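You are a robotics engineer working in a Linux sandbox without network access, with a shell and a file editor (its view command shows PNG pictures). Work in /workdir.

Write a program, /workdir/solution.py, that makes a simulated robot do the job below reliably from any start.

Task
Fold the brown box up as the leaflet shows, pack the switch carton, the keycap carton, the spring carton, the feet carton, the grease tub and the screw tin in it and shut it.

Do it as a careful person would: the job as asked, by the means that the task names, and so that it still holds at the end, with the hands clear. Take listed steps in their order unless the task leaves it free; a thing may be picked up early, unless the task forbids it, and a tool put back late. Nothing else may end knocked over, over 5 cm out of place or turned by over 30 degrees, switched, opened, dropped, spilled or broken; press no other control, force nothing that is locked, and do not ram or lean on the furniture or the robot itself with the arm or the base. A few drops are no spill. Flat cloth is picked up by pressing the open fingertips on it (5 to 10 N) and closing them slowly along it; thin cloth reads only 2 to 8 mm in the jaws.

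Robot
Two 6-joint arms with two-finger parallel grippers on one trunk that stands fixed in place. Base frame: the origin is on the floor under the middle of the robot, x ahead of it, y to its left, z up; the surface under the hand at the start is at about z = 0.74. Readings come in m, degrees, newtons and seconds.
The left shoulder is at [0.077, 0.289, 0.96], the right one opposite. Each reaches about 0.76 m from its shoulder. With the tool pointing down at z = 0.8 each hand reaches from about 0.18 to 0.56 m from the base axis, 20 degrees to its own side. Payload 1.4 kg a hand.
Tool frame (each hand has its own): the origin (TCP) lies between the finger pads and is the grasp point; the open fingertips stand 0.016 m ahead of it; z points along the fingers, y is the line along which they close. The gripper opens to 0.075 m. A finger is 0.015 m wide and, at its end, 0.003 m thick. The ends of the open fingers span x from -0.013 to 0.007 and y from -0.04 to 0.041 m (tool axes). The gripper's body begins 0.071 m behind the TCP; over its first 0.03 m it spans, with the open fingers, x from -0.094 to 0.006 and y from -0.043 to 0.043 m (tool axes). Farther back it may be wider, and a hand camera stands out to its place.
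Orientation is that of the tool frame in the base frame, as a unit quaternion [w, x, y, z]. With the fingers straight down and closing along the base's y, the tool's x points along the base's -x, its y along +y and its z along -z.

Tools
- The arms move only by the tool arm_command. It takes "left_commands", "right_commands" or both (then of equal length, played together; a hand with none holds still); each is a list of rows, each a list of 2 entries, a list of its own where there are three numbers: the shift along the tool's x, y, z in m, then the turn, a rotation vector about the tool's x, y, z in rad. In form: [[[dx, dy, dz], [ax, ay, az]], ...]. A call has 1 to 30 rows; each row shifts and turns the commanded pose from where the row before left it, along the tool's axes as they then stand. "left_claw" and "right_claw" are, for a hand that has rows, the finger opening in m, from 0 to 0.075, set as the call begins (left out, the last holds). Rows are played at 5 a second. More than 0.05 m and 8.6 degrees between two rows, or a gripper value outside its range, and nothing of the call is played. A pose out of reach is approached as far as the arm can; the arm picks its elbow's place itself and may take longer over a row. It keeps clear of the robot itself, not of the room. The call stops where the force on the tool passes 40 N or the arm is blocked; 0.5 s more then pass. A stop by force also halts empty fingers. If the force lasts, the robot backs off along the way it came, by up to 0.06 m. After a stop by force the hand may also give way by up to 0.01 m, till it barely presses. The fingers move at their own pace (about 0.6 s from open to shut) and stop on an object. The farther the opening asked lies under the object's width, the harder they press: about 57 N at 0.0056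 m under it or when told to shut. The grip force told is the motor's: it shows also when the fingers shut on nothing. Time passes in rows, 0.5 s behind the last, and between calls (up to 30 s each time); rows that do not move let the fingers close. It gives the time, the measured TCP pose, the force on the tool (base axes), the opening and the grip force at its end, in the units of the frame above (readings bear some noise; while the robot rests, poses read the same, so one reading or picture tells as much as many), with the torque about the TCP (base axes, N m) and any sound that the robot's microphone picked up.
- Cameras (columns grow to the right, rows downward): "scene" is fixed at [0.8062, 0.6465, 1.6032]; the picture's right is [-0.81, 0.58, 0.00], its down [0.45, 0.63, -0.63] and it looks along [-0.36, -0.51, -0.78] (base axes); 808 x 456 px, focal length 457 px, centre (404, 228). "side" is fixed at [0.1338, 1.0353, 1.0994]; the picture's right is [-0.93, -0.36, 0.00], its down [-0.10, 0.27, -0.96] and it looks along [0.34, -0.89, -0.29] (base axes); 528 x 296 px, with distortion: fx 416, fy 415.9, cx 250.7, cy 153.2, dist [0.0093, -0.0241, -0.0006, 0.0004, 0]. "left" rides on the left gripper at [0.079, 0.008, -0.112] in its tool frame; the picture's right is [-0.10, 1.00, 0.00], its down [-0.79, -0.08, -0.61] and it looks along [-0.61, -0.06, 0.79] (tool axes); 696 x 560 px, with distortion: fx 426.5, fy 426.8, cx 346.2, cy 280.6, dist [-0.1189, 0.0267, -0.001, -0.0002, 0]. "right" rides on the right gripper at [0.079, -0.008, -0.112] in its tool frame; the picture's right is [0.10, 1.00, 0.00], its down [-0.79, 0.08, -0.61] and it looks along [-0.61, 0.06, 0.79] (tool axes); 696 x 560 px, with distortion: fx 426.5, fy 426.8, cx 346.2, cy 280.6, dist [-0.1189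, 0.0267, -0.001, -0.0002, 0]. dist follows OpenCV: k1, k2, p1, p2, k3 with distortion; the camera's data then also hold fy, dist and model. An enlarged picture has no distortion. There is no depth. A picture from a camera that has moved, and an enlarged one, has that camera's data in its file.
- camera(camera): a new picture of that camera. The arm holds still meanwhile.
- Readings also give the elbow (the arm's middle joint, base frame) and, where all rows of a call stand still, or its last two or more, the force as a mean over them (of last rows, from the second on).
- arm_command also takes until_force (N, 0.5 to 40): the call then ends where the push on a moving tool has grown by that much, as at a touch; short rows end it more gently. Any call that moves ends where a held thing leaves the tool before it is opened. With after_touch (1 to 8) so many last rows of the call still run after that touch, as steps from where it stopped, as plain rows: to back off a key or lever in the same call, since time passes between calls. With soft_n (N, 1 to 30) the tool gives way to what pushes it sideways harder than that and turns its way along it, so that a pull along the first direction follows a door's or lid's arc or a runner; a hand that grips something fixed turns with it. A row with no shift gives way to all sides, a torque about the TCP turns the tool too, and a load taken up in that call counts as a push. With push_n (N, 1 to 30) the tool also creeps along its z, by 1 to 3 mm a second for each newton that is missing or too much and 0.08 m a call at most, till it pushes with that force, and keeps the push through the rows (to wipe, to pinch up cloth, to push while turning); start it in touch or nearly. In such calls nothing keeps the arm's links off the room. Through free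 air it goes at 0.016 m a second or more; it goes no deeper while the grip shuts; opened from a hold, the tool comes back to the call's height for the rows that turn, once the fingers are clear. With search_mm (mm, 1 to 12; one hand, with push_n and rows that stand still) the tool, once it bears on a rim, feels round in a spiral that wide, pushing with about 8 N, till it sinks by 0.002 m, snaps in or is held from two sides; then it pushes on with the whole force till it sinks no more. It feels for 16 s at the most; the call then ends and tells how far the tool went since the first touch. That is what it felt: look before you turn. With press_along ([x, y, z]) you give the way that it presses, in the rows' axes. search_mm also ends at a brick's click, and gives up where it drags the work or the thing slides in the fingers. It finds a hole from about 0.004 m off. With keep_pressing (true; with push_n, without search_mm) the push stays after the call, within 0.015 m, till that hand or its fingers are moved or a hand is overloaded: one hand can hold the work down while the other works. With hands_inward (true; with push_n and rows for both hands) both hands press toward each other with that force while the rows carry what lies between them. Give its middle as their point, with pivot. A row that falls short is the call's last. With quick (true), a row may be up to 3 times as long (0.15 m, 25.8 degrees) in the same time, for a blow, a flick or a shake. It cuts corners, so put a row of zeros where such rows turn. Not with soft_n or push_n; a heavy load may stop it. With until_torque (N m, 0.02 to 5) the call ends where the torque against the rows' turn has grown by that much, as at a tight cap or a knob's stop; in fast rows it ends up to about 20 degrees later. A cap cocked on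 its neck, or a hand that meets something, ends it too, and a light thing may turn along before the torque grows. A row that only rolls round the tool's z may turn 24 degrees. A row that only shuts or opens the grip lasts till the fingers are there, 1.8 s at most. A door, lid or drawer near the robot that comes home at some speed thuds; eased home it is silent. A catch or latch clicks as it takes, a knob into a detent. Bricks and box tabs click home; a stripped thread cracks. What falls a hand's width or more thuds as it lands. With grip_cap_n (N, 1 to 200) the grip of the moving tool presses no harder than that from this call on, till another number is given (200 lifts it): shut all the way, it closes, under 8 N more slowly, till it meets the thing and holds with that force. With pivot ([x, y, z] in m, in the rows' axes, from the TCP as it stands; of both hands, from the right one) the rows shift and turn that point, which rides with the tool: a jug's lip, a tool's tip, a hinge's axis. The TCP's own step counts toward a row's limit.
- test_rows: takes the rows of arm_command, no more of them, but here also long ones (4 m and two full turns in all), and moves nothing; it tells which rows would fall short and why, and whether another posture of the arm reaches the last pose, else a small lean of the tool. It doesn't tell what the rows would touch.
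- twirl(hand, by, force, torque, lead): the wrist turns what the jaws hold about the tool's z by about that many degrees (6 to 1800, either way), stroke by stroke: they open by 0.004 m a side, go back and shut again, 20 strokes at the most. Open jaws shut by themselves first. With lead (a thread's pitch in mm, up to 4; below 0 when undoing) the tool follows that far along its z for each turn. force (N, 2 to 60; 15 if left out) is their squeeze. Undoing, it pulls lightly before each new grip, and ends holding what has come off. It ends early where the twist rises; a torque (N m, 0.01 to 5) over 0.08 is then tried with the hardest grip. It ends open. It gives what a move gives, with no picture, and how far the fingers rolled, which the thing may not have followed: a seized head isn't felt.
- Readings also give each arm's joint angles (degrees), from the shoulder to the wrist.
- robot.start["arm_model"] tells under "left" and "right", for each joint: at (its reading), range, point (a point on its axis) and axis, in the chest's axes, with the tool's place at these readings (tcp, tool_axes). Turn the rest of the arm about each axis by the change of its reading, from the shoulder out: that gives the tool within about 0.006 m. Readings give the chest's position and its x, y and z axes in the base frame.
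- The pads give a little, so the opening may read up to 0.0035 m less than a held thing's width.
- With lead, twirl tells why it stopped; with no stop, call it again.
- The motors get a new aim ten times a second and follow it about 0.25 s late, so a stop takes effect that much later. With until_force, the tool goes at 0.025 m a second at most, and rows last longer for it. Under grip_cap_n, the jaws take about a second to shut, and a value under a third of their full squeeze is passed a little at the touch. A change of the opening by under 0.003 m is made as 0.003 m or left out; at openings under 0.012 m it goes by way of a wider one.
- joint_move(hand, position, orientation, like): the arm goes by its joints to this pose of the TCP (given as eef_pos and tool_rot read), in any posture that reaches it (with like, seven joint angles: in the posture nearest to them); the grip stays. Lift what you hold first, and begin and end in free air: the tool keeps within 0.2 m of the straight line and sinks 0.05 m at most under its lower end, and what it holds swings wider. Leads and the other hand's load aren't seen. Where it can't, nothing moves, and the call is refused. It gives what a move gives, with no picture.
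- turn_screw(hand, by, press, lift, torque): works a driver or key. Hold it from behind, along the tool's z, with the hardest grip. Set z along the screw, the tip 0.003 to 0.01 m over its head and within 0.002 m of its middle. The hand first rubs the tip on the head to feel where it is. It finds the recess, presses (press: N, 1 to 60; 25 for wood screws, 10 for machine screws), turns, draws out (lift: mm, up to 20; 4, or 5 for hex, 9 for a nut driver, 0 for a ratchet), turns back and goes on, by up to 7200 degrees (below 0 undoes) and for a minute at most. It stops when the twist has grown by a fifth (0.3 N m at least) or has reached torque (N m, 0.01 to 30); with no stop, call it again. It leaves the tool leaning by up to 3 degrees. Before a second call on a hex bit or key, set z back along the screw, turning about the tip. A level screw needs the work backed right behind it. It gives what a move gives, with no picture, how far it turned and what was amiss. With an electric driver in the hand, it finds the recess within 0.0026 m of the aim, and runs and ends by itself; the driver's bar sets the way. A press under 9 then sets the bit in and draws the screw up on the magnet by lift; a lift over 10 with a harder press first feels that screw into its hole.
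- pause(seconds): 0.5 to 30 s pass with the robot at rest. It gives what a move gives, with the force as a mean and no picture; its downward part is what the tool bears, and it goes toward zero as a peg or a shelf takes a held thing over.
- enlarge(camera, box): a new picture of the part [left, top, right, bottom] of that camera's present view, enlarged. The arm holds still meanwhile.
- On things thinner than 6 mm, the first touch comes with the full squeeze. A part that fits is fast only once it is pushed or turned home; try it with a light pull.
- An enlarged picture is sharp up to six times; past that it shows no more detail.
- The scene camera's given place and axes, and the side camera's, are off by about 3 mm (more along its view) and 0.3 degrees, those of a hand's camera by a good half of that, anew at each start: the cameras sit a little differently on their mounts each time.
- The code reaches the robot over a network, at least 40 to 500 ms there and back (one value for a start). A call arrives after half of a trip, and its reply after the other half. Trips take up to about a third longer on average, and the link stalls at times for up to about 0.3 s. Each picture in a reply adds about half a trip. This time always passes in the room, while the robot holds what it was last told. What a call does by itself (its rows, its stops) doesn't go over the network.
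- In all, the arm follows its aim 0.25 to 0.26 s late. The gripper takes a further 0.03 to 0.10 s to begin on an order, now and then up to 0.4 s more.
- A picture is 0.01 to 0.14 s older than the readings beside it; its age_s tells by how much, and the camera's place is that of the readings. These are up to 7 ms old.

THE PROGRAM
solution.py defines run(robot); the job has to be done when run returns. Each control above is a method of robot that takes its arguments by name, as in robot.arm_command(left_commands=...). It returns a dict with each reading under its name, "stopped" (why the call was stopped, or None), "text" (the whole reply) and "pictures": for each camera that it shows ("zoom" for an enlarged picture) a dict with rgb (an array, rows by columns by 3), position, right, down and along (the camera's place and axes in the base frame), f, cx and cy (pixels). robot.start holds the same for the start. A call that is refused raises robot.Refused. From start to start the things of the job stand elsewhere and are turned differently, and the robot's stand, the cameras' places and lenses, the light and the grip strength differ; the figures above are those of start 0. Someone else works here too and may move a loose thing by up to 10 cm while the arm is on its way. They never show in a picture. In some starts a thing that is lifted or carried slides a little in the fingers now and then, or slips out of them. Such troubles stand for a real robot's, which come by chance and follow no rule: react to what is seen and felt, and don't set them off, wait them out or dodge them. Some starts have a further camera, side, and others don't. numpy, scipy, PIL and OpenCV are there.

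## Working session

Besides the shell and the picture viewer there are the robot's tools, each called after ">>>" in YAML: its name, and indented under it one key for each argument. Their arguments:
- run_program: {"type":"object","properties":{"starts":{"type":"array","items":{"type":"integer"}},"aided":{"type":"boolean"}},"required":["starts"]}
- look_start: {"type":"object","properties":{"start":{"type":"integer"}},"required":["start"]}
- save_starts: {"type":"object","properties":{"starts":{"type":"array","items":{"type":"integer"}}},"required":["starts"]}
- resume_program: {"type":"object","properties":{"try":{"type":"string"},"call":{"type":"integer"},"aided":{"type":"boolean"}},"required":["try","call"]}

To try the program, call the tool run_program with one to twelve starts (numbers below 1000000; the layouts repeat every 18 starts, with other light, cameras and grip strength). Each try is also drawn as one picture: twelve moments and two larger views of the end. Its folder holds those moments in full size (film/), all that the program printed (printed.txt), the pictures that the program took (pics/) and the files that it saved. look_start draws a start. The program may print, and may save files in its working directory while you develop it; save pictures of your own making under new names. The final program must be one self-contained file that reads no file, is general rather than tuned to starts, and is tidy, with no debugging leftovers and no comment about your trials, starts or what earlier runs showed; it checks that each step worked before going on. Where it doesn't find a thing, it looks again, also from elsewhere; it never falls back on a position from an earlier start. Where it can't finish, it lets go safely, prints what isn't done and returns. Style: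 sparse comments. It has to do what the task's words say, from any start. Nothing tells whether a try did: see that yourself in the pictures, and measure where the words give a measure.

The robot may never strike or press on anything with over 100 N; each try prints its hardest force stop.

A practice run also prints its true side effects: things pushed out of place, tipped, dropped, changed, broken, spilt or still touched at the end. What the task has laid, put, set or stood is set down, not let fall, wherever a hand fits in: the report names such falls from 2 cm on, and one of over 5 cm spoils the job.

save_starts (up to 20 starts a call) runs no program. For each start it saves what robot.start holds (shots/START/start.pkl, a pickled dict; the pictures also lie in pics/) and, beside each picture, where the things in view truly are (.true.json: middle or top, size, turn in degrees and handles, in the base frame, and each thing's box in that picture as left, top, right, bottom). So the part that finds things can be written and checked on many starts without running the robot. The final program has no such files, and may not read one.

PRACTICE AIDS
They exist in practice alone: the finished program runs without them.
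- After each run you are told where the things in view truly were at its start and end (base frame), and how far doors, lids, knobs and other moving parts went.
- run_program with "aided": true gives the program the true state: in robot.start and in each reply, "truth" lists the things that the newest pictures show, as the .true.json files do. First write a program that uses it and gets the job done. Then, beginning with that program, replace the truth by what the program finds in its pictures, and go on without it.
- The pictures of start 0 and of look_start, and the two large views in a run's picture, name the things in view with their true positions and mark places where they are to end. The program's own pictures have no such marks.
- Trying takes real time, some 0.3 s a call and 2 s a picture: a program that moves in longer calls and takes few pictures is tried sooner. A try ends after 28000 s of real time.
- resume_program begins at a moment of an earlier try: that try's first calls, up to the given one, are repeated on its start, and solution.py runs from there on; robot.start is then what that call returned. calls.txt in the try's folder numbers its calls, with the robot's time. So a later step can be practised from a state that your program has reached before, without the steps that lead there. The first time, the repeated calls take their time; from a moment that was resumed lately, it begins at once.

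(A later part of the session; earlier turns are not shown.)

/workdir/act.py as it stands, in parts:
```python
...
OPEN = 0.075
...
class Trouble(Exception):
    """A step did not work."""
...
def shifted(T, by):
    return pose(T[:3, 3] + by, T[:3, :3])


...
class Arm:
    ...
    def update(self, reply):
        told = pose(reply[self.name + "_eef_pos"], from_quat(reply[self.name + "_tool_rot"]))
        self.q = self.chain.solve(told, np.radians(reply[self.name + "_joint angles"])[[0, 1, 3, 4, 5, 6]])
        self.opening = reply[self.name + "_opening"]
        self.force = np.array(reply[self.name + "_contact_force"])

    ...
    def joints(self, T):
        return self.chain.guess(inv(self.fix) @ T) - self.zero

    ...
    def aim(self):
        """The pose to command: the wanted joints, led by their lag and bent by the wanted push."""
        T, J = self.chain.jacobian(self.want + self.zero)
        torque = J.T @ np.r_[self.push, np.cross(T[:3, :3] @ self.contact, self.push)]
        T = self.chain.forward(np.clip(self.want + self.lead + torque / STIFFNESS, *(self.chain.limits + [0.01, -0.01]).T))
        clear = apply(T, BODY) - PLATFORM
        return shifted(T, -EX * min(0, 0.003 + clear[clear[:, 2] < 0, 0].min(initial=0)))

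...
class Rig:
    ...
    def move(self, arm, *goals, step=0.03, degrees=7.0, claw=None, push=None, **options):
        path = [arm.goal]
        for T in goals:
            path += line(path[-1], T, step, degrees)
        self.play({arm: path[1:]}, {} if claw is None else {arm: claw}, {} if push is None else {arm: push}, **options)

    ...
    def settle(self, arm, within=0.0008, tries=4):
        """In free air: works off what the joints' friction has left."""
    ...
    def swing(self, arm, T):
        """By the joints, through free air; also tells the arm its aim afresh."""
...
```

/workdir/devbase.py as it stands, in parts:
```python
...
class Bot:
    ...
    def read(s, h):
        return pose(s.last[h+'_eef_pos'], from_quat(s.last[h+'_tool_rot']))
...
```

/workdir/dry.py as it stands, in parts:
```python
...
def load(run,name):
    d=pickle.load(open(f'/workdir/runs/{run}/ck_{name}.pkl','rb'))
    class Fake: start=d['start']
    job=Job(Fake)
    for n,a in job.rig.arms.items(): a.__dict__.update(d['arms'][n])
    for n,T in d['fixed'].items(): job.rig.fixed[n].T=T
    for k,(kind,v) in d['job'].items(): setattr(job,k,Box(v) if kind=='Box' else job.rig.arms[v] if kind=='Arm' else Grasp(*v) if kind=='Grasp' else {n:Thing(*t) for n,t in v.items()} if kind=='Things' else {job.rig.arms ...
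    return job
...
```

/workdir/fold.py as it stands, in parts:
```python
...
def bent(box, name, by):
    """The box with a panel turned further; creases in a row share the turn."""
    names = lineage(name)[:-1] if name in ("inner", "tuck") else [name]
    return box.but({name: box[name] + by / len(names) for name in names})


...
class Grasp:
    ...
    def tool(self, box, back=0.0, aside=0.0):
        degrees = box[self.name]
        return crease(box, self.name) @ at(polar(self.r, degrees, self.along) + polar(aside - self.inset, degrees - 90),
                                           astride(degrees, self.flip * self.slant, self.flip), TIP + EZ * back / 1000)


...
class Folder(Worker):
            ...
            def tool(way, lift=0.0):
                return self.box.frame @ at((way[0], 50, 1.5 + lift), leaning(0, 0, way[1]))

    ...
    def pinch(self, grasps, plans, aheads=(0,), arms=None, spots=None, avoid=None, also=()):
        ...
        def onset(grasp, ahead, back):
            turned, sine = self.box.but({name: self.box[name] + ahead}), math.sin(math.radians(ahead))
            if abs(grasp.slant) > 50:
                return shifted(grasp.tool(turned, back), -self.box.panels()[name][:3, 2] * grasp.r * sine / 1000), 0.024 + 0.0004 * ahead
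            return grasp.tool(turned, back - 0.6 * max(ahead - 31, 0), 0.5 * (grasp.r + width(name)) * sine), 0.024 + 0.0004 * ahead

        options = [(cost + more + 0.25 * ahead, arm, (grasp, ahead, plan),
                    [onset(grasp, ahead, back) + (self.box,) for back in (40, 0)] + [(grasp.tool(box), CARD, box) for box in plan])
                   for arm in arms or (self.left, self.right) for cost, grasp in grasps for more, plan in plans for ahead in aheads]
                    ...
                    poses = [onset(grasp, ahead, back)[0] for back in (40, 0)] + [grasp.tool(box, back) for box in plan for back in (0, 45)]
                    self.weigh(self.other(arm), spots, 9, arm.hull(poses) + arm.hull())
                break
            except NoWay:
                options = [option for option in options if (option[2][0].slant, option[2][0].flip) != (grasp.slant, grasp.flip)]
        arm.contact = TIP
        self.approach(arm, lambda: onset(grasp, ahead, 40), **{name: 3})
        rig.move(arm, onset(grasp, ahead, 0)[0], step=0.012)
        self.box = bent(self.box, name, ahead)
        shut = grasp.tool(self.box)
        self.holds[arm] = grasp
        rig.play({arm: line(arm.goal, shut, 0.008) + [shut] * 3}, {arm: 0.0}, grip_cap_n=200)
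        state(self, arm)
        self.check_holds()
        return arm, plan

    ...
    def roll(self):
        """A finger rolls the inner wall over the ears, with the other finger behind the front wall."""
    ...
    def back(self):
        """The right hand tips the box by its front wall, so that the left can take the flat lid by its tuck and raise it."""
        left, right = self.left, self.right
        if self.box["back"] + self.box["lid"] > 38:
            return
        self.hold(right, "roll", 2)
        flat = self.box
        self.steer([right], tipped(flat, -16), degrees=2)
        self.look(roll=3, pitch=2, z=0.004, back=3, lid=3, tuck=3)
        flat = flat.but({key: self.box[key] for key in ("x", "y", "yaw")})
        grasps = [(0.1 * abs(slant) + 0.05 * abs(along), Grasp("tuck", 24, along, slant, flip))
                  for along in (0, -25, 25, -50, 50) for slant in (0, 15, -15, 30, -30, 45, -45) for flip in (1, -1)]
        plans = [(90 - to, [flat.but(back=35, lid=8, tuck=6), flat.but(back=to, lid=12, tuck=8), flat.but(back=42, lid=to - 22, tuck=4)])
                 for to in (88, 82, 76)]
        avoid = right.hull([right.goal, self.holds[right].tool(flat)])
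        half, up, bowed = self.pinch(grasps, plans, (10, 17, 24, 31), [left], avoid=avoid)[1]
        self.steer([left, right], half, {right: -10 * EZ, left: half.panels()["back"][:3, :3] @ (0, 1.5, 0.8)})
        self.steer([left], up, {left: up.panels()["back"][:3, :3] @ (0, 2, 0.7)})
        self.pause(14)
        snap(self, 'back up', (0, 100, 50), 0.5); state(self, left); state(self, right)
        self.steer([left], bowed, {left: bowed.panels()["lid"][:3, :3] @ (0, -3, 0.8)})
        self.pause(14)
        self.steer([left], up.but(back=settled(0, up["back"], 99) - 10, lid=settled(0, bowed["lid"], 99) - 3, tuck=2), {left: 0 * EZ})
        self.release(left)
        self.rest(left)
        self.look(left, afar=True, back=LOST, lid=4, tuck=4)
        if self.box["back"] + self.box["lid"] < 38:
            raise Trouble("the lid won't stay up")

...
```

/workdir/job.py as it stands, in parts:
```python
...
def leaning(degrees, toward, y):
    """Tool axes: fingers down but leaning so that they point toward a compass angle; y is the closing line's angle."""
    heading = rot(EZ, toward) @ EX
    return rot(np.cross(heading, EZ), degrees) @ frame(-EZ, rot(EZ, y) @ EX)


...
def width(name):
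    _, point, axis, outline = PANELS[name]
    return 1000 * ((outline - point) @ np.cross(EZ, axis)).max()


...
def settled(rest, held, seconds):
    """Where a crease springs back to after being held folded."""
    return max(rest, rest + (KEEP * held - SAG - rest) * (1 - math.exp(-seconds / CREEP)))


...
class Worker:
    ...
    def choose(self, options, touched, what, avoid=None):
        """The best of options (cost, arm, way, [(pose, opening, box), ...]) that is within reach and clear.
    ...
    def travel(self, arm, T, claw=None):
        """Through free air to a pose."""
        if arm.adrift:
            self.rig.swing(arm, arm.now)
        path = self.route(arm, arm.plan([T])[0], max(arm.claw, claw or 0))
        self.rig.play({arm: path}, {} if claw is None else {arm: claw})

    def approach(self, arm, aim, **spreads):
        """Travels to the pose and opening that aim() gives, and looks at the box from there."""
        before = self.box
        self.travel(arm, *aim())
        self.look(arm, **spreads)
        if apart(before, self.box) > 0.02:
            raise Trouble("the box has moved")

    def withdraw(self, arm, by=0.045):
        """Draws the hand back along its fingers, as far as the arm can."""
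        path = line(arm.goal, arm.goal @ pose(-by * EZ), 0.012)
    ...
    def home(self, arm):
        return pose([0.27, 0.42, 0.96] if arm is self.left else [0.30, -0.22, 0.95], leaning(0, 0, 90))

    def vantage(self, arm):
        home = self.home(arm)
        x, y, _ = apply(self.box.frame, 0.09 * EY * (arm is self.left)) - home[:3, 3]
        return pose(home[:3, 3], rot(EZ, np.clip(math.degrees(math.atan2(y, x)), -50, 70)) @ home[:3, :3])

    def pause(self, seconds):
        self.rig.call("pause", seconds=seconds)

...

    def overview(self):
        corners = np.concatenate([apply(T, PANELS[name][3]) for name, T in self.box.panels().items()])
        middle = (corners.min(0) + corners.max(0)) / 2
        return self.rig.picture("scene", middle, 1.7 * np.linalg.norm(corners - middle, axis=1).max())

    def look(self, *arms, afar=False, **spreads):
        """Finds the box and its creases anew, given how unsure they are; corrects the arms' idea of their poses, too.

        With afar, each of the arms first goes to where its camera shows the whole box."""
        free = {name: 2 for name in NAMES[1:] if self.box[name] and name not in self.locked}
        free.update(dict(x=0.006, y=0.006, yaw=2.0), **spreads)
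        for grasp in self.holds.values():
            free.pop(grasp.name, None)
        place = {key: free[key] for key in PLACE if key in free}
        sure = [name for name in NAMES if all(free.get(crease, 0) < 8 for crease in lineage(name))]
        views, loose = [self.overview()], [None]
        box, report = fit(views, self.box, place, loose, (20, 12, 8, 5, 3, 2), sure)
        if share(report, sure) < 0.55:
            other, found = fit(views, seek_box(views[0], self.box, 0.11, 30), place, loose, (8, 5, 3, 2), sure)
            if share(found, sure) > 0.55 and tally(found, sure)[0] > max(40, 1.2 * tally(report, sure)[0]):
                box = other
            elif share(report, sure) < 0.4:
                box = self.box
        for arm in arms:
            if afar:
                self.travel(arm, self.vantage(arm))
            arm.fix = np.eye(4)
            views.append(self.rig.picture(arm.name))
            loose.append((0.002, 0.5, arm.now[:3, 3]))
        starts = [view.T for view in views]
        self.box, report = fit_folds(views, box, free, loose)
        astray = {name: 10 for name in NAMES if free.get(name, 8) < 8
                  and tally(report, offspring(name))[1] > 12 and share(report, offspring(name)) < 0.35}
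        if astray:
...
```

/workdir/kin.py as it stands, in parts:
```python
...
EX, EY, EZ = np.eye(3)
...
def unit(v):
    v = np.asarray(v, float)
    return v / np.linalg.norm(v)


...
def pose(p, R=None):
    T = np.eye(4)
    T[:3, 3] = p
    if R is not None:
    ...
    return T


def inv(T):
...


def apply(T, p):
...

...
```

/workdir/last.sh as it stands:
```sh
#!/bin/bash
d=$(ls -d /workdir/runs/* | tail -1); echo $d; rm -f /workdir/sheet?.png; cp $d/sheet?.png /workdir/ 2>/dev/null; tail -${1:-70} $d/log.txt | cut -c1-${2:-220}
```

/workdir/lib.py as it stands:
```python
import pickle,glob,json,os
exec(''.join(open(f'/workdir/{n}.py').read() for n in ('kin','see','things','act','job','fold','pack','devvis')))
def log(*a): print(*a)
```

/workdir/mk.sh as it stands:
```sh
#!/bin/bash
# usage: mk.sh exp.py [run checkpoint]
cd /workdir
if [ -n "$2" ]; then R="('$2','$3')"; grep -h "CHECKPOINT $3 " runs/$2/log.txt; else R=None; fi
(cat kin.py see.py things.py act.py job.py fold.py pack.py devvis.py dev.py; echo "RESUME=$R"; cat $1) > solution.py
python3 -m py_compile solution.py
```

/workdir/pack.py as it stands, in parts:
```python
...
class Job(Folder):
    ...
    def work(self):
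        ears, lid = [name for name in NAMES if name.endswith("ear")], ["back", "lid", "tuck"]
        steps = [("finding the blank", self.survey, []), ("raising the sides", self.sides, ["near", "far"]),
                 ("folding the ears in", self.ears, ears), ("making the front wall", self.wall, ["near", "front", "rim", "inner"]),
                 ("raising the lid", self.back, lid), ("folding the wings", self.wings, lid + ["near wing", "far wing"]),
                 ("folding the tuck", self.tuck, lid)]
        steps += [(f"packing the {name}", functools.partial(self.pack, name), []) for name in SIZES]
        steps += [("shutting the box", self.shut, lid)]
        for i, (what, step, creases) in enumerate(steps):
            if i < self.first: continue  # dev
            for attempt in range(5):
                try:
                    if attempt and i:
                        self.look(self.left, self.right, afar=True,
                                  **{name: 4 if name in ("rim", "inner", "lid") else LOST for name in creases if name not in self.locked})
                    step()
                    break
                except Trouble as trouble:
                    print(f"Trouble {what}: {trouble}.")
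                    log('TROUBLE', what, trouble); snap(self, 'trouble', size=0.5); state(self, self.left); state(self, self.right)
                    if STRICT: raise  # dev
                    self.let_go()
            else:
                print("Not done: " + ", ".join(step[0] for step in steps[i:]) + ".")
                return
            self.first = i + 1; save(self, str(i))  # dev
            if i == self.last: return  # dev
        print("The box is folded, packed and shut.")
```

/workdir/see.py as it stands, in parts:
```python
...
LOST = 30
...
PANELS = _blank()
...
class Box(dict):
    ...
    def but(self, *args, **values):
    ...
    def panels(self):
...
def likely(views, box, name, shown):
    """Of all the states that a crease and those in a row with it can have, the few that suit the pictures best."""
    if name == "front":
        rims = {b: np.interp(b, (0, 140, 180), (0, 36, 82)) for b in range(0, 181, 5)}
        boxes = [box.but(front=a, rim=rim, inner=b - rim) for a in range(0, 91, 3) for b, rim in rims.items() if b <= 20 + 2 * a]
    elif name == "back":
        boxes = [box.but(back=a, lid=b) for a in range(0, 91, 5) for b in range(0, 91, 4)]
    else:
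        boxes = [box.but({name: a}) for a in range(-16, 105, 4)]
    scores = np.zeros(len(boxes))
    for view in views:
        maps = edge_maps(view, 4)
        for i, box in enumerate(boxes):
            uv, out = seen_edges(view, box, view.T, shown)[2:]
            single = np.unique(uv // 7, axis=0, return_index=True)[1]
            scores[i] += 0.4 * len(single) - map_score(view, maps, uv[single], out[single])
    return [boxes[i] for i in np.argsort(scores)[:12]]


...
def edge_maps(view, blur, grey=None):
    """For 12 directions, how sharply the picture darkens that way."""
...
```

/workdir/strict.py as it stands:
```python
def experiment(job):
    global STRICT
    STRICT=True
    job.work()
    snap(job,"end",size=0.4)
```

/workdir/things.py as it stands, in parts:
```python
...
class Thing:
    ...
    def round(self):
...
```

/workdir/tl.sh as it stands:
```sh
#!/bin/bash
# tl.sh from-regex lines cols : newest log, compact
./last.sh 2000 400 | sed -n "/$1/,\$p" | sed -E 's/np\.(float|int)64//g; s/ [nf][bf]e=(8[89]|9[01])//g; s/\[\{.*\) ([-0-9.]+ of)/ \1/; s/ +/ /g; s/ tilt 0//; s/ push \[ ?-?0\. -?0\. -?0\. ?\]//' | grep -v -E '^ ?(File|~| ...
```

View /workdir/tmp.png

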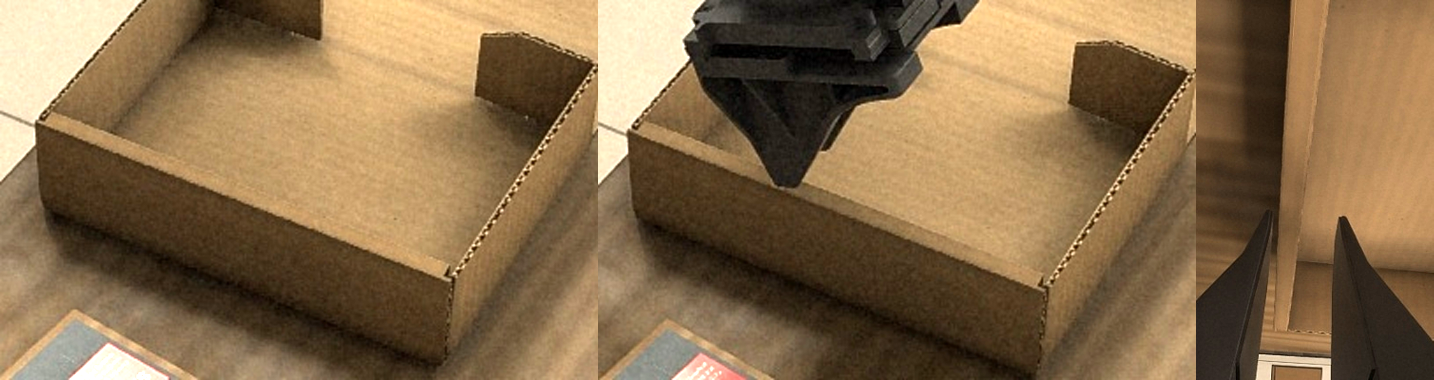

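```bash
cd /workdir && python3 - <<'E'
def sub(f,a,b,n=1):
    s=open(f).read(); assert s.count(a)>=1,(f,a); open(f,'w').write(s.replace(a,b) if n==0 else s.replace(a,b,n))
sub('job.py','''            raise Trouble("the box has moved")
''','''            raise Trouble("the box has moved")
        self.rig.move(arm, aim()[0], step=0.01)
        self.rig.settle(arm, 0.0015, 2)
''')
sub('job.py','"""Travels to the pose and opening that aim() gives, and looks at the box from there."""','"""Travels to the pose and opening that aim() gives, looks at the box from there and lines up with it."""')
sub('fold.py','''            turned, sine = self.box.but({name: self.box[name] + ahead}), math.sin(math.radians(ahead))
            if abs(grasp.slant) > 50:
                return shifted(grasp.tool(turned, back), -self.box.panels()[name][:3, 2] * grasp.r * sine / 1000), 0.024 + 0.0004 * ahead
            return grasp.tool(turned, back - 0.6 * max(ahead - 31, 0), 0.5 * (grasp.r + width(name)) * sine), 0.024 + 0.0004 * ahead
''','''            turned, sine = self.box.but({name: self.box[name] + ahead}), math.sin(math.radians(ahead))
            opening = 0.024 + 0.0004 * ahead + 0.003 * grasp.inset
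            if abs(grasp.slant) > 50:
                return shifted(grasp.tool(turned, back), -self.box.panels()[name][:3, 2] * grasp.r * sine / 1000), opening
            back = back * (1 + 0.08 * grasp.inset) - 0.6 * max(ahead - 31, 0)
            return grasp.tool(turned, back, 0.5 * (grasp.r + width(name)) * sine), opening
''')
sub('fold.py','''        self.box = bent(self.box, name, ahead)
''','''        if (inv(arm.goal) @ arm.now)[2, 3] < -0.014:
            raise Trouble(f"the {arm.name} hand doesn't get over the {name} panel")
        self.box = bent(self.box, name, ahead)
''')
E
./mk.sh strict.py 069_start9 3
```

```text
CHECKPOINT 3 call 395
```

>>> resume_program:
  try: "069_start9"
  call: 395
  aided: true

```text
start 9: the program ran to its end; ended at 920 s after 43 calls; force stops 0; side effects: parcel front is still touched; parcel inner is still touched; picture: runs/071_start9/film.png
truly, at the start (base frame, m): brown box middle [0.442, 0.219, 0.741], turned 29.0 degrees; switch carton middle [0.405, -0.07, 0.762], turned -97.0 degrees; brown box inside top [0.441, 0.22, 0.743], turned 29.0 degrees; keycap carton middle [0.49, -0.16, 0.763], turned -97.0 degrees; spring carton middle [0.594, -0.091, 0.761], turned -97.0 degrees; feet carton middle [0.396, -0.149, 0.761], turned -97.0 degrees; grease tub middle [0.499, -0.081, 0.762], turned -97.0 degrees; screw tin middle [0.584, -0.171, 0.761], turned -97.0 degrees; brown box left side middle [0.331, 0.156, 0.741], turned to 0.0 degrees (shut 90.0, open 0.0); brown box left front ear middle [0.384, 0.062, 0.741], turned to -0.0 degrees (shut 90.0, open 0.0); brown box left back ear middle [0.278, 0.249, 0.741], turned to 0.0 degrees (shut 90.0, open 0.0); brown box front wall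 middle [0.495, 0.125, 0.741], turned to -0.0 degrees (shut 90.0, open 0.0); brown box back wall middle [0.389, 0.313, 0.741], turned to -0.0 degrees (shut 90.0, open 0.0); brown box wall top middle [0.51, 0.099, 0.741], turned to -0.0 degrees (shut 90.0, open 0.0); brown box inner wall middle [0.525, 0.073, 0.741], turned to -0.0 degrees (shut 90.0, open 0.0); brown box left lid wing middle [0.234, 0.348, 0.741], turned to 0.0 degrees (shut 90.0, open 0.0)
truly, at the end (base frame, m): brown box middle [0.433, 0.112, 0.741], turned 13.0 degrees; switch carton middle [0.405, -0.07, 0.762], turned -97.0 degrees; brown box inside top [0.433, 0.114, 0.743], turned 13.0 degrees; keycap carton middle [0.49, -0.16, 0.763], turned -97.0 degrees; spring carton middle [0.594, -0.091, 0.761], turned -97.0 degrees; feet carton middle [0.396, -0.149, 0.761], turned -97.0 degrees; grease tub middle [0.499, -0.081, 0.762], turned -97.0 degrees; screw tin middle [0.584, -0.171, 0.761], turned -97.0 degrees; brown box inner wall middle [0.449, 0.039, 0.769], turned to 99.8 degrees (shut 90.0, open 0.0); brown box front wall middle [0.451, 0.032, 0.768], turned to 89.9 degrees (shut 90.0, open 0.0); brown box wall top middle [0.45, 0.036, 0.795], turned to 80.7 degrees (shut 90.0, open 0.0); brown box left front ear middle [0.379, 0.02, 0.769], turned to 89.6 degrees (shut 90.0, open 0.0); brown box left side middle [0.333, 0.09, 0.768], turned to 88.8 degrees (shut 90.0, open 0.0); brown box right side middle [0.532, 0.134, 0.768], turned to 88.9 degrees (shut 90.0, open 0.0); spare parts board middle [0.495, -0.12, 0.746], turned -97.0 degrees; brown box left back ear middle [0.345, 0.173, 0.769], turned to 90.0 degrees (shut 90.0, open 0.0)
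truly, parts that move: brown box left side turns from 90 (shut) to 0 (open) degrees: 0 at the start, 0 to 88.9 on the way, 88.8 at the end; brown box left front ear turns from 90 (shut) to 0 (open) degrees: -0 at the start, -0 to 89.6 on the way, 89.6 at the end; brown box left back ear turns from 90 (shut) to 0 (open) degrees: 0 at the start, 0 to 90 on the way, 90 at the end; brown box front wall turns from 90 (shut) to 0 (open) degrees: -0 at the start, -0 to 90.4 on the way, 89.9 at the end; brown box back wall turns from 90 (shut) to 0 (open) degrees: -0 at the start, -0.1 to -0 on the way, 0 at the end; brown box wall top turns from 90 (shut) to 0 (open) degrees: -0 at the start, -0 to 81.4 on the way, 80.7 at the end; brown box inner wall turns from 90 (shut) to 0 (open) degrees: -0 at the start, -0 to 100.2 on the way, 99.8 at the end; brown box left lid wing turns from 90 (shut) to 0 (open) degrees: 0 at the start, 0 to 0.3 on the way, 0.3 at the end
Trouble folding the wings: no hand gets at the near wing panel.
FAILED
```

```bash
cd /workdir && ./tl.sh '^choose' 70
```

```text
choose the front panel right ((22, 0, 20, -1), 0, [{'x': 0.39, 'y': 0 -5.5 of 11
look 398 0.67/148 0.47/62 [ 0.5 -0.4 0.5] err -10.4 -1.6 -0.7 front=90/90
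 right tip [ -0.2 -76.3 20.5] lag [-0.2 1.9 -1.5] F [-1.3 -1.5 1. ] open 8.6 grip 56.2
look 407 0.57/163 err -8.1 -0.7 0.4 back=-1/? lid=1/? tuck=1/1
choose the tuck panel left ((24, 0, -45, 1), 10, [{'x': ( 3.7 of 132
look 410 0.73/156 0.67/24 [ 0. 0.2 -0.4] err -7.9 0.1 0.0 tuck=2/1
 left tip [ -0.6 307.6 26.4] lag [-0.6 -2.7 3.1] F [-0.5 1.5 -0.3] open 2.0 grip 55.4
[0] back up | x 0.4083 y 0.1254 yaw 2.2 z 0.745 tilt 2 inner=99 front=90 rim=81 tuck=5 lid=10 near=89 far=89
 left tip [ 1.8 46.5 229.1] lag [ 1.8 -2.9 2.5] push [ 0. -0.6 2. ] F [-0.3 1.6 -3.5] open 2.0 grip 56.3
 right tip [ -0.8 -74.5 18.1] lag [-0.8 3.6 -1.7] push [ 0. 0. -10.] F [-1.2 -2.3 9.6] open 8.6 grip 56.2
look 428 0.62/75 0.14/12 [0.4 0. 0. ] err -11.9 0.5 -0.5 back=55/? lid=84/? tuck=0/1
CHECKPOINT 4 call 428
 right tip [ 2.3 -77.6 21.8] lag [2.3 0.5 2. ] push [-0.8 -0. 1.5] F [-0.4 -0. -0.3] open 8.6 grip 56.1
look 437 0.64/72 err -12.3 -1.1 -0.5 
TROUBLE folding the wings no hand gets at the near wing panel
[1] trouble | x 0.4330 y 0.1118 yaw 12.6 z 0.741 inner=100 front=90 rim=81 near=89 far=89 tuck=1
 left tip [-84.1 332.1 204.6] lag [-2.5 -1.5 1.1] F [0.5 0.5 0.6] open 26.1 grip 0.0
 right tip [ -1. -83.2 17.3] lag [ 1.2 0.4 -2.5] push [ 0. 0. -10.] F [-1.4 0.2 12.7] open 8.6 grip 55.9
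on.py", line 2311, in work
 self.bend(name, grasps, 86, (160, 155, 150), (0, 15, 30, 38, 45), dict(tuck=-30), also=("lid", "tuck"))
 arm, plan = self.pinch(grasps, plans, aheads, [self.left], **more)
 arm, (grasp, ahead, plan) = self.choose(options, (name,) + also, f"the {name} panel", [] if spots else avoid)
 raise NoWay(f"no hand gets at {what}")
<run_path>.NoWay: no hand gets at the near wing panel
```

```bash
cd /workdir && python3 v.py 071_start9 428
```

```text
(no output)
```

View /workdir/tmp.png

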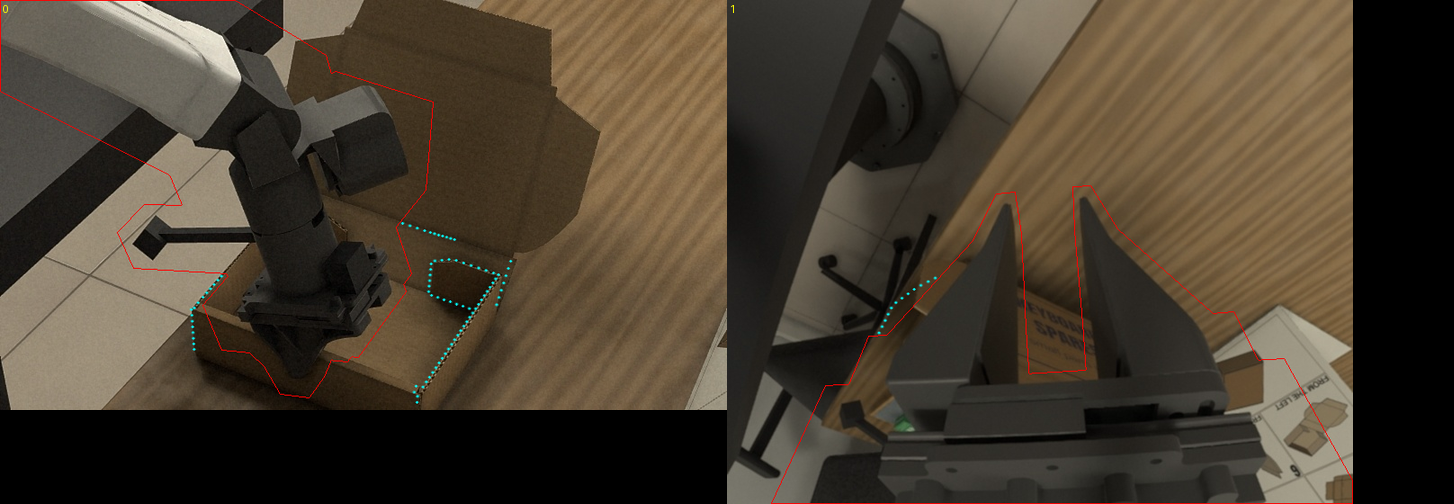

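```bash
cd /workdir && python3 - <<'E'
def sub(f,a,b,n=1):
    s=open(f).read(); assert s.count(a)>=1,(f,a); open(f,'w').write(s.replace(a,b) if n==0 else s.replace(a,b,n))
s=open('job.py').read()
a=s.index('    def vantage('); b=s.index('    def pause(')
s=s[:a]+'''    def vantage(self, arm, names):
        """A pose near home from which the hand's camera sees these panels above the fingers."""
        frames = self.box.panels()
        target = np.mean([apply(frames[name], PANELS[name][3]).mean(0) for name in names], 0)
        options = []
        for up, lean, toward, turn in itertools.product((0, 0.05), (0, 15, 30, 45), range(-120, 121, 20), (0, -30, 30, -60, 60)):
            T = pose(self.home(arm)[:3, 3] + up * EZ, leaning(lean, toward, toward + 90 + turn))
            ray = unit(apply(inv(T @ arm.mount), target))
            options.append((math.degrees(math.acos(ray @ unit((0, -0.33, 1)))) - 60 * up, arm, T, [(T, OPEN, self.box)]))
        return self.choose(options, (), "a place to look from")[1]

'''+s[b:]
s=s.replace('self.travel(arm, self.vantage(arm))','self.travel(arm, self.vantage(arm, spreads))')
s=s.replace('views, loose = [self.overview()], [None]','views, loose = [self.overview(1.7 + 0.4 * afar)], [None]')
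s=s.replace('def overview(self):','def overview(self, room=1.7):').replace('middle, 1.7 * np.linalg','middle, room * np.linalg')
open('job.py','w').write(s)
sub('see.py','''        maps = edge_maps(view, 4)
''','''        maps = edge_maps(view, 4)
        maps = np.maximum(maps, 0.8 * np.roll(maps, 6, 0))
''')
sub('fold.py','up.but(back=settled(0, up["back"], 99) - 10, lid=settled(0, bowed["lid"], 99) - 3, tuck=2)','up.but(back=34, lid=27, tuck=2)')
sub('fold.py','self.look(left, afar=True, back=LOST, lid=4, tuck=4)','self.look(left, afar=True, back=8, lid=8, tuck=4)')
sub('pack.py','''                    if attempt and i:
                        self.look(self.left, self.right, afar=True,
                                  **{name: 4 if name in ("rim", "inner", "lid") else LOST for name in creases if name not in self.locked})
''','''                    if attempt and i:
                        spreads = {name: 4 if name in ("rim", "inner", "lid") else LOST for name in creases if name not in self.locked}
                        self.look(*[self.left, self.right] * bool(spreads), afar=True, **spreads)
''')
E
cat > t53.py <<'E'
from dry import *
for ck,names in (('4',['back','lid','tuck']),('4',['front','rim','inner'])):
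    job=load('071_start9',ck); job.box.update(back=30,lid=24); job.holds={}; job.rig.swing(job.right,job.home(job.right))
    for arm in (job.left,job.right):
        t=time.time(); T=job.vantage(arm,names); print(names[0],arm.name,T[:3,2].round(2),np.degrees(arm.joints(T)).round(),round(time.time()-t,1))
E
python3 t53.py | cut -c1-150; python3 t51.py 071_start9:428:back 065_start9:402:front 066_start9:430:front 065_start9:539:back 063_start0:398:front 063_start13:374:front 063_start9:416:front; ./mk.sh strict.py 069_start9 3
```

```text
choose a place to look from left [[-0.5417  0.6428  0.5417  0.27  ]
 [ 0. -5.8 of 355
back left [ 0.54 -0.45 -0.71] [-51.  -8. 120.  69.  44. -91.] 0.1
choose a place to look from right [[-0.1228 -0.9848  0.1228  0.3   ]
 [-0. -0.9 of 368
back right [ 0.12  0.7  -0.71] [ -0. -13. 114.  67.  45. -77.] 0.1
choose a place to look from left [[-0.2531  0.8884  0.383   0.27  ]
 [ 0. 9.6 of 355
front left [ 0.38 -0.32 -0.87] [ -41.  -14.  110.   79.   60. -110.] 0.1
choose a place to look from right [[-0.9143 -0.3861  0.1228  0.3   ]
 [-0. -8.3 of 368
front right [ 0.12  0.7  -0.71] [ -5.  -3. 109.  67.  44. -24.] 0.1
071_start9:428:back back=41/0?(was 55) lid=26/0?(was 84) tuck=-8/1(was 0) 0.73 2.1s
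065_start9:402:front front=20/0?(was 49) rim=15/71(was 1) inner=44/0?(was 3) 0.65 2.3s
066_start9:430:front front=55/0?(was 22) rim=31/56(was 15) inner=89/63(was 41) 0.70 2.5s
065_start9:539:back back=38/27(was 32) lid=29/23(was 36) tuck=12/1(was -7) 0.66 2.4s
063_start0:398:front front=44/43(was 99) rim=18/11(was -25) inner=53/62(was 25) 0.68 2.9s
063_start13:374:front front=60/53(was -10) rim=21/24(was -1) inner=60/47(was 9) 0.84 2.4s
063_start9:416:front front=16/51(was 97) rim=11/21(was 103) inner=33/38(was 149) 0.66 2.1s
CHECKPOINT 3 call 395
```

>>> resume_program:
  try: "069_start9"
  call: 395
  aided: true

```text
start 9: the program ran to its end; ended at 1510 s after 372 calls; force stops 0; side effects: none; picture: runs/072_start9/film.png
truly, at the start (base frame, m): brown box middle [0.442, 0.219, 0.741], turned 29.0 degrees; switch carton middle [0.405, -0.07, 0.762], turned -97.0 degrees; brown box inside top [0.441, 0.22, 0.743], turned 29.0 degrees; keycap carton middle [0.49, -0.16, 0.763], turned -97.0 degrees; spring carton middle [0.594, -0.091, 0.761], turned -97.0 degrees; feet carton middle [0.396, -0.149, 0.761], turned -97.0 degrees; grease tub middle [0.499, -0.081, 0.762], turned -97.0 degrees; screw tin middle [0.584, -0.171, 0.761], turned -97.0 degrees; brown box left side middle [0.331, 0.156, 0.741], turned to 0.0 degrees (shut 90.0, open 0.0); brown box left front ear middle [0.384, 0.062, 0.741], turned to -0.0 degrees (shut 90.0, open 0.0); brown box left back ear middle [0.278, 0.249, 0.741], turned to 0.0 degrees (shut 90.0, open 0.0); brown box front wall middle [0.495, 0.125, 0.741], turned to -0.0 degrees (shut 90.0, open 0.0); brown box back wall middle [0.389, 0.313, 0.741], turned to -0.0 degrees (shut 90.0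, open 0.0); brown box wall top middle [0.51, 0.099, 0.741], turned to -0.0 degrees (shut 90.0, open 0.0); brown box inner wall middle [0.525, 0.073, 0.741], turned to -0.0 degrees (shut 90.0, open 0.0); brown box left lid wing middle [0.234, 0.348, 0.741], turned to 0.0 degrees (shut 90.0, open 0.0)
truly, at the end (base frame, m): brown box middle [0.397, 0.109, 0.741], turned -3.0 degrees; switch carton middle [0.442, 0.135, 0.753], turned -95.0 degrees; brown box inside top [0.397, 0.111, 0.743], turned -3.0 degrees; keycap carton middle [0.347, 0.141, 0.754], turned 175.0 degrees; spring carton middle [0.394, 0.148, 0.752], turned -94.0 degrees; feet carton middle [0.342, 0.09, 0.752], turned 176.0 degrees; grease tub middle [0.44, 0.085, 0.753], turned -11.0 degrees; spare parts board middle [0.495, -0.12, 0.746], turned -97.0 degrees; brown box wall top middle [0.392, 0.031, 0.795], turned to 78.6 degrees (shut 90.0, open 0.0); brown box left back ear middle [0.329, 0.191, 0.768], turned to 89.9 degrees (shut 90.0, open 0.0); brown box front wall middle [0.392, 0.027, 0.768], turned to 89.6 degrees (shut 90.0, open 0.0); brown box inner wall middle [0.392, 0.034, 0.77], turned to 100.5 degrees (shut 90.0, open 0.0); brown box lid flap middle [0.393, 0.039, 0.774], turned to 88.0 degrees (shut 90.0, open 0.0); brown box back wall middle [0.402, 0.191, 0.768], turned to 87.8 degrees (shut 90.0, open 0.0); brown box left lid wing middle [0.3, 0.118, 0.775], turned to 88.3 degrees (shut 90.0, open 0.0); brown box left side middle [0.295, 0.115, 0.768], turned to 89.2 degrees (shut 90.0, open 0.0)
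truly, parts that move: brown box left side turns from 90 (shut) to 0 (open) degrees: 0 at the start, 0 to 89.2 on the way, 89.2 at the end; brown box left front ear turns from 90 (shut) to 0 (open) degrees: -0 at the start, -0 to 89.8 on the way, 89.6 at the end; brown box left back ear turns from 90 (shut) to 0 (open) degrees: 0 at the start, 0 to 91.1 on the way, 89.9 at the end; brown box front wall turns from 90 (shut) to 0 (open) degrees: -0 at the start, -0 to 90.4 on the way, 89.6 at the end; brown box back wall turns from 90 (shut) to 0 (open) degrees: -0 at the start, -0.1 to 90.5 on the way, 87.8 at the end; brown box wall top turns from 90 (shut) to 0 (open) degrees: -0 at the start, -0 to 81 on the way, 78.6 at the end; brown box inner wall turns from 90 (shut) to 0 (open) degrees: -0 at the start, -0 to 101.4 on the way, 100.5 at the end; brown box left lid wing turns from 90 (shut) to 0 (open) degrees: 0 at the start, 0 to 148.9 on the way, 88.3 at the end
The box is folded, packed and shut.
```

```bash
cd /workdir && ./tl.sh '^\[0\]' 70
```

```text
[0] back up | x 0.4094 y 0.1283 yaw 1.1 z 0.744 tilt 2 inner=100 front=90 rim=80 tuck=6 lid=10 near=89 far=89
 left tip [ 4.1 46.2 230.3] lag [ 4.1 -3.1 3.6] push [-0. -0.6 2. ] F [ 0.5 1.6 -3.2] open 2.0 grip 56.5
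 right tip [ -1.8 -73.8 17.9] lag [-1.8 4.2 -2.1] push [ 0. 0. -10.] F [-1.8 -1.8 10.8] open 8.6 grip 56.2
choose a place to look from left [[-0.5417 0.6428 0.5417 0.27 ]
 [ 0. -3.7 of 354
look 427 0.60/163 0.68/127 [-1.3 -0.2 0.8] err -10.7 1.3 -0.8 back=36/? lid=28/? tuck=-2/1
CHECKPOINT 4 call 427
 right tip [ 1.6 -78. 22.7] lag [ 1.6 -0.1 2.7] push [-0.8 -0. 1.5] F [-1.2 -0.6 0. ] open 8.6 grip 55.9
look 436 0.66/146 err -11.0 0.3 -0.7 
choose the near wing panel left ((36, (-62.0), (70.0 14.9 of 27
look 439 0.63/145 0.58/149 [-2.2 0.7 1.2] err -10.6 -0.8 -0.7 near wing=1/0
 left tip [-119.9 159.3 150. ] lag [5. 3.5 1.6] F [-0.3 -0.6 -2. ] open 2.0 grip 55.6
[1] near wing 150.0 | x 0.4331 y 0.1121 yaw 13.3 z 0.741 inner=101 front=90 rim=79 near wing=148 lid=24
 left tip [-73.6 164. 149.9] lag [-7.8 4. 3.6] F [-2.9 1. -0.3] open 2.0 grip 55.6
look 452 0.66/127 0.59/191 [-0.2 -0.5 -0.4] err -12.0 0.2 -0.9 near wing=92/88
 right tip [ 2. -78.7 22.9] lag [ 2. -0.7 3.7] push [-0.6 0.2 1.5] F [-1.3 0.9 0. ] open 8.6 grip 56.0
look 463 0.65/93 err -11.9 -0.0 -0.1 
choose the far wing panel left ((36, (62.0), (-75.0 -2.1 of 115
astray {'tuck': 10}
look 466 0.64/95 0.56/76 [ 0.2 -0.8 0.5] err -9.7 -1.6 0.3 far wing=1/0
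 left tip [131.5 169.8 142. ] lag [-1.5 -2.1 0.7] F [-1.5 -0.2 1.1] open 2.0 grip 56.0
[2] far wing 160.0 | x 0.3878 y 0.1310 yaw 51.1 z 0.741 inner=101 front=90 rim=79 far wing=158 tuck=-15 lid=24 near=89
 left tip [ 62.1 160.5 146.1] lag [-1. -0.8 -0.1] F [ 1.9 -0.6 0.9] open 2.0 grip 56.0
look 480 0.49/68 0.62/194 [-1.2 -0.3 -0.3] err -9.5 -0.9 -0.6 far wing=94/94
CHECKPOINT 5 call 481
 right tip [ 0.2 -77.8 22.5] lag [0.2 0.2 2.8] push [-0.1 -0.2 1.5] F [ 1.4 1.1 -1.1] open 8.6 grip 56.1
look 490 0.70/133 err -12.0 0.8 -0.7 
choose the tuck panel left ((24, 25, -30, 1), 0, [{'x': ( -3.2 of 276
look 493 0.70/137 0.38/92 [-0.1 0.3 -0.2] err -12.0 0.5 -0.7 tuck=-4/-4
 left tip [-25.8 196.9 197.5] lag [-0.8 -0.4 2.9] F [-0.7 1.6 1.4] open 2.0 grip 56.2
[3] tuck | x 0.4317 y 0.1108 yaw 11.6 z 0.741 inner=101 front=90 rim=79 tuck=110 lid=22 near wing=88 near=89
 left tip [-24.2 228.6 122.5] lag [ 0.8 -5.8 -0.2] F [-1.2 -0.3 0.7] open 2.0 grip 56.0
choose a place to look from left [[-0.5417 0.6428 0.5417 0.27 ]
 [ 0. 0.3 of 355
look 508 0.69/153 0.53/78 [ 0.1 0.4 -0.5] err -12.1 0.6 -0.6 back=27/? lid=29/? tuck=61/65
CHECKPOINT 6 call 508
 right tip [ 1.5 -77.1 22.9] lag [1.5 0.9 2.8] push [-0.5 -0.2 1.5] F [ 0.6 -0.8 -0.6] open 8.6 grip 55.8
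look 520 0.69/142 0.60/66 [-0.7 -0.4 -0.3] err -10.2 -1.8 -0.8 
things 522 swi L 0.78 [-12, -8, 0] 2 key L 0.96 [-14, -7, 0] 2 spr L 0.88 [-15, -8, 0] 2 fee L 0.88 [-11, -7, 0] 2 gre L 1.23 [-13, -7, 0] scr L 1.26 [-15, -7, 0]
choose the switch carton right (0, 15, (0.058)) 0.0 of 2
choose the switch carton right (270, 15, (0.07)) -6.1 of 2
choose the switch carton right (0, 25, (0.058)) 0.2 of 2
choose a place for the switch carton right <<run_path>.Thing object at 0x7ff0f20057 3.7 of 12
things 524 switch carton swi L 1.02 [-11, -7, 0] 2
 right tip [ 22.6 -175.6 15.8] lag [-0.5 1.5 -1.1] F [0.7 0.9 2.5] open 33.5 grip 16.5
choose a place for the switch carton right <<run_path>.Thing object at 0x7ff0f20057 3.7 of 212
look 531 0.68/134 0.44/96 [-1.3 -0. -1.2] err -8.7 -2.1 -0.4 
 right tip [43.7 26.2 6.8] lag [0.7 0.2 0.9] F [-1.8 -1.5 3.6] open 33.5 grip 16.6
things 541 switch carton swi P 1.11 [-7, -4, -2] 1
CHECKPOINT 7 call 541
choose the keycap carton right (0, 15, (0.06)) -6.6 of 4
choose a place for the keycap carton right <<run_path>.Thing object at 0x7ff0f20057 1.9 of 33
things 543 keycap carton key L 0.97 [-10, -11, 0] 2
 right tip [ 113. -264.2 15.1] lag [-0.4 -0.4 -0.5] F [-1.2 -0.1 1. ] open 35.1 grip 16.9
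choose a place for the keycap carton right <<run_path>.Thing object at 0x7ff0f28391 1.9 of 120
look 553 0.56/163 0.54/130 [ 0.5 -0.2 0. ] err -9.5 -1.0 -0.7 
 right tip [-56.6 27.2 9.9] lag [-0.6 -0.8 5.3] F [-1. -1.3 4.3] open 35.1 grip 16.7
things 563 keycap carton key P 1.09 [-10, -1, -2] 0
CHECKPOINT 8 call 563
choose the spring carton right (270, 25, (0.064)) -4.8 of 2
choose a place for the spring carton right <<run_path>.Thing object at 0x7ff0f28391 2.4 of 16
things 565 spring carton spr L 0.96 [-12, -8, 0] 2
 right tip [ 212. -184.2 13.5] lag [ 0.7 -0.3 -3.4] F [-0.5 -0.8 0.7] open 39.4 grip 16.6
choose a place for the spring carton right <<run_path>.Thing object at 0x7ff0f28391 2.4 of 135
look 575 0.65/159 0.60/109 [ 0.1 -0.6 0. ] err -10.2 -1.0 -0.8 
 right tip [-6. 36.9 9. ] lag [-1. 0.9 3.2] F [-0.3 -0.5 2.7] open 39.4 grip 16.0
things 585 spring carton spr P 0.96 [-5, -1, -2] 4
CHECKPOINT 9 call 585
choose the feet carton right (0, 15, (0.056)) 0.4 of 2
choose a place for the feet carton right <<run_path>.Thing object at 0x7ff0f28391 -2.3 of 45
```

```bash
cd /workdir && ls && ls -d */ | head -30 && wc -l kin.py see.py things.py act.py job.py fold.py pack.py && cat mk.sh all.py strict.py tl.sh last.sh sum.py
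```

```text
__pycache__
act.py
all.py
b1.pkl
b2.pkl
cal.pkl
d.py
dev.py
devbase.py
devvis.py
dr.sh
dry.py
dry18.txt
e1.py
e10.py
e11.py
e12.py
e13.py
e14.py
e15.py
e16.py
e17.py
e2.py
e3.py
e4.py
e5.py
e6.py
e7.py
e70.py
e71.py
e72.py
e8.py
e9.py
exp1.py
exp2.py
fold.py
fold_old.py
fold_v2.py
h1.py
h2.py
job.py
kin.py
last.sh
lg.sh
lib.py
log.txt
mk.sh
o1.txt
o2.txt
p1.py
pack.py
pics
probe.npy
runs
see.py
sheet0.png
shots
solution.py
specs
start0
strict.py
sum.py
t1.py
t10.py
t11.py
t12.py
t13.py
t14.py
t15.py
t16.py
t17.py
t18.py
t19.py
t2.py
t20.py
t21.py
t22.py
t23.py
t24.py
t25.py
t26.py
t27.py
t28.py
t29.py
t3.py
t30.py
t31.py
t32.py
t33.py
t34.py
t35.py
t36.py
t37.py
t38.py
t39.py
t4.py
t40.py
t5.py
t50.py
t51.py
t52.py
t53.py
t6.py
t7.py
t8.py
t9.py
things.py
tl.sh
tmp.png
v.py
vis.py
__pycache__/
pics/
runs/
shots/
start0/
   133 kin.py
   471 see.py
   135 things.py
   317 act.py
   385 job.py
   655 fold.py
   234 pack.py
  2330 total
#!/bin/bash
# usage: mk.sh exp.py [run checkpoint]
cd /workdir
if [ -n "$2" ]; then R="('$2','$3')"; grep -h "CHECKPOINT $3 " runs/$2/log.txt; else R=None; fi
(cat kin.py see.py things.py act.py job.py fold.py pack.py devvis.py dev.py; echo "RESUME=$R"; cat $1) > solution.py
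python3 -m py_compile solution.py
def experiment(job):
    job.work()
    snap(job,'end',size=0.4)
def experiment(job):
    global STRICT
    STRICT=True
    job.work()
    snap(job,"end",size=0.4)
#!/bin/bash
# tl.sh from-regex lines cols : newest log, compact
./last.sh 2000 400 | sed -n "/$1/,\$p" | sed -E 's/np\.(float|int)64//g; s/ [nf][bf]e=(8[89]|9[01])//g; s/\[\{.*\) ([-0-9.]+ of)/ \1/; s/ +/ /g; s/ tilt 0//; s/ push \[ ?-?0\. -?0\. -?0\. ?\]//' | grep -v -E '^ ?(File|~|\^|experiment|job.work|step\(\)|Traceback)' | cut -c1-${3:-170} | head -${2:-50}
#!/bin/bash
d=$(ls -d /workdir/runs/* | tail -1); echo $d; rm -f /workdir/sheet?.png; cp $d/sheet?.png /workdir/ 2>/dev/null; tail -${1:-70} $d/log.txt | cut -c1-${2:-220}
import sys,glob,os,re
n=int(sys.argv[1]); pat=sys.argv[2] if len(sys.argv)>2 else 'TROUBLE|Traceback|Error|TEXT'
runs=sorted(glob.glob('/workdir/runs/*'),key=lambda d:int(os.path.basename(d).split('_')[0]))[-n:]
for d in runs:
    L=open(d+'/log.txt').read().split('\n') if os.path.exists(d+'/log.txt') else []
    print('==',os.path.basename(d),' '.join(f'{l.split()[1]}:{l.split()[3]}' for l in L if l.startswith('CHECKPOINT')))
    for l in [l for l in L if re.search(pat,l) and 'stops so far' not in l][:25]:
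        print('  ',re.sub(r'np\.\w+','',l)[:int(sys.argv[3]) if len(sys.argv)>3 else 150])
```

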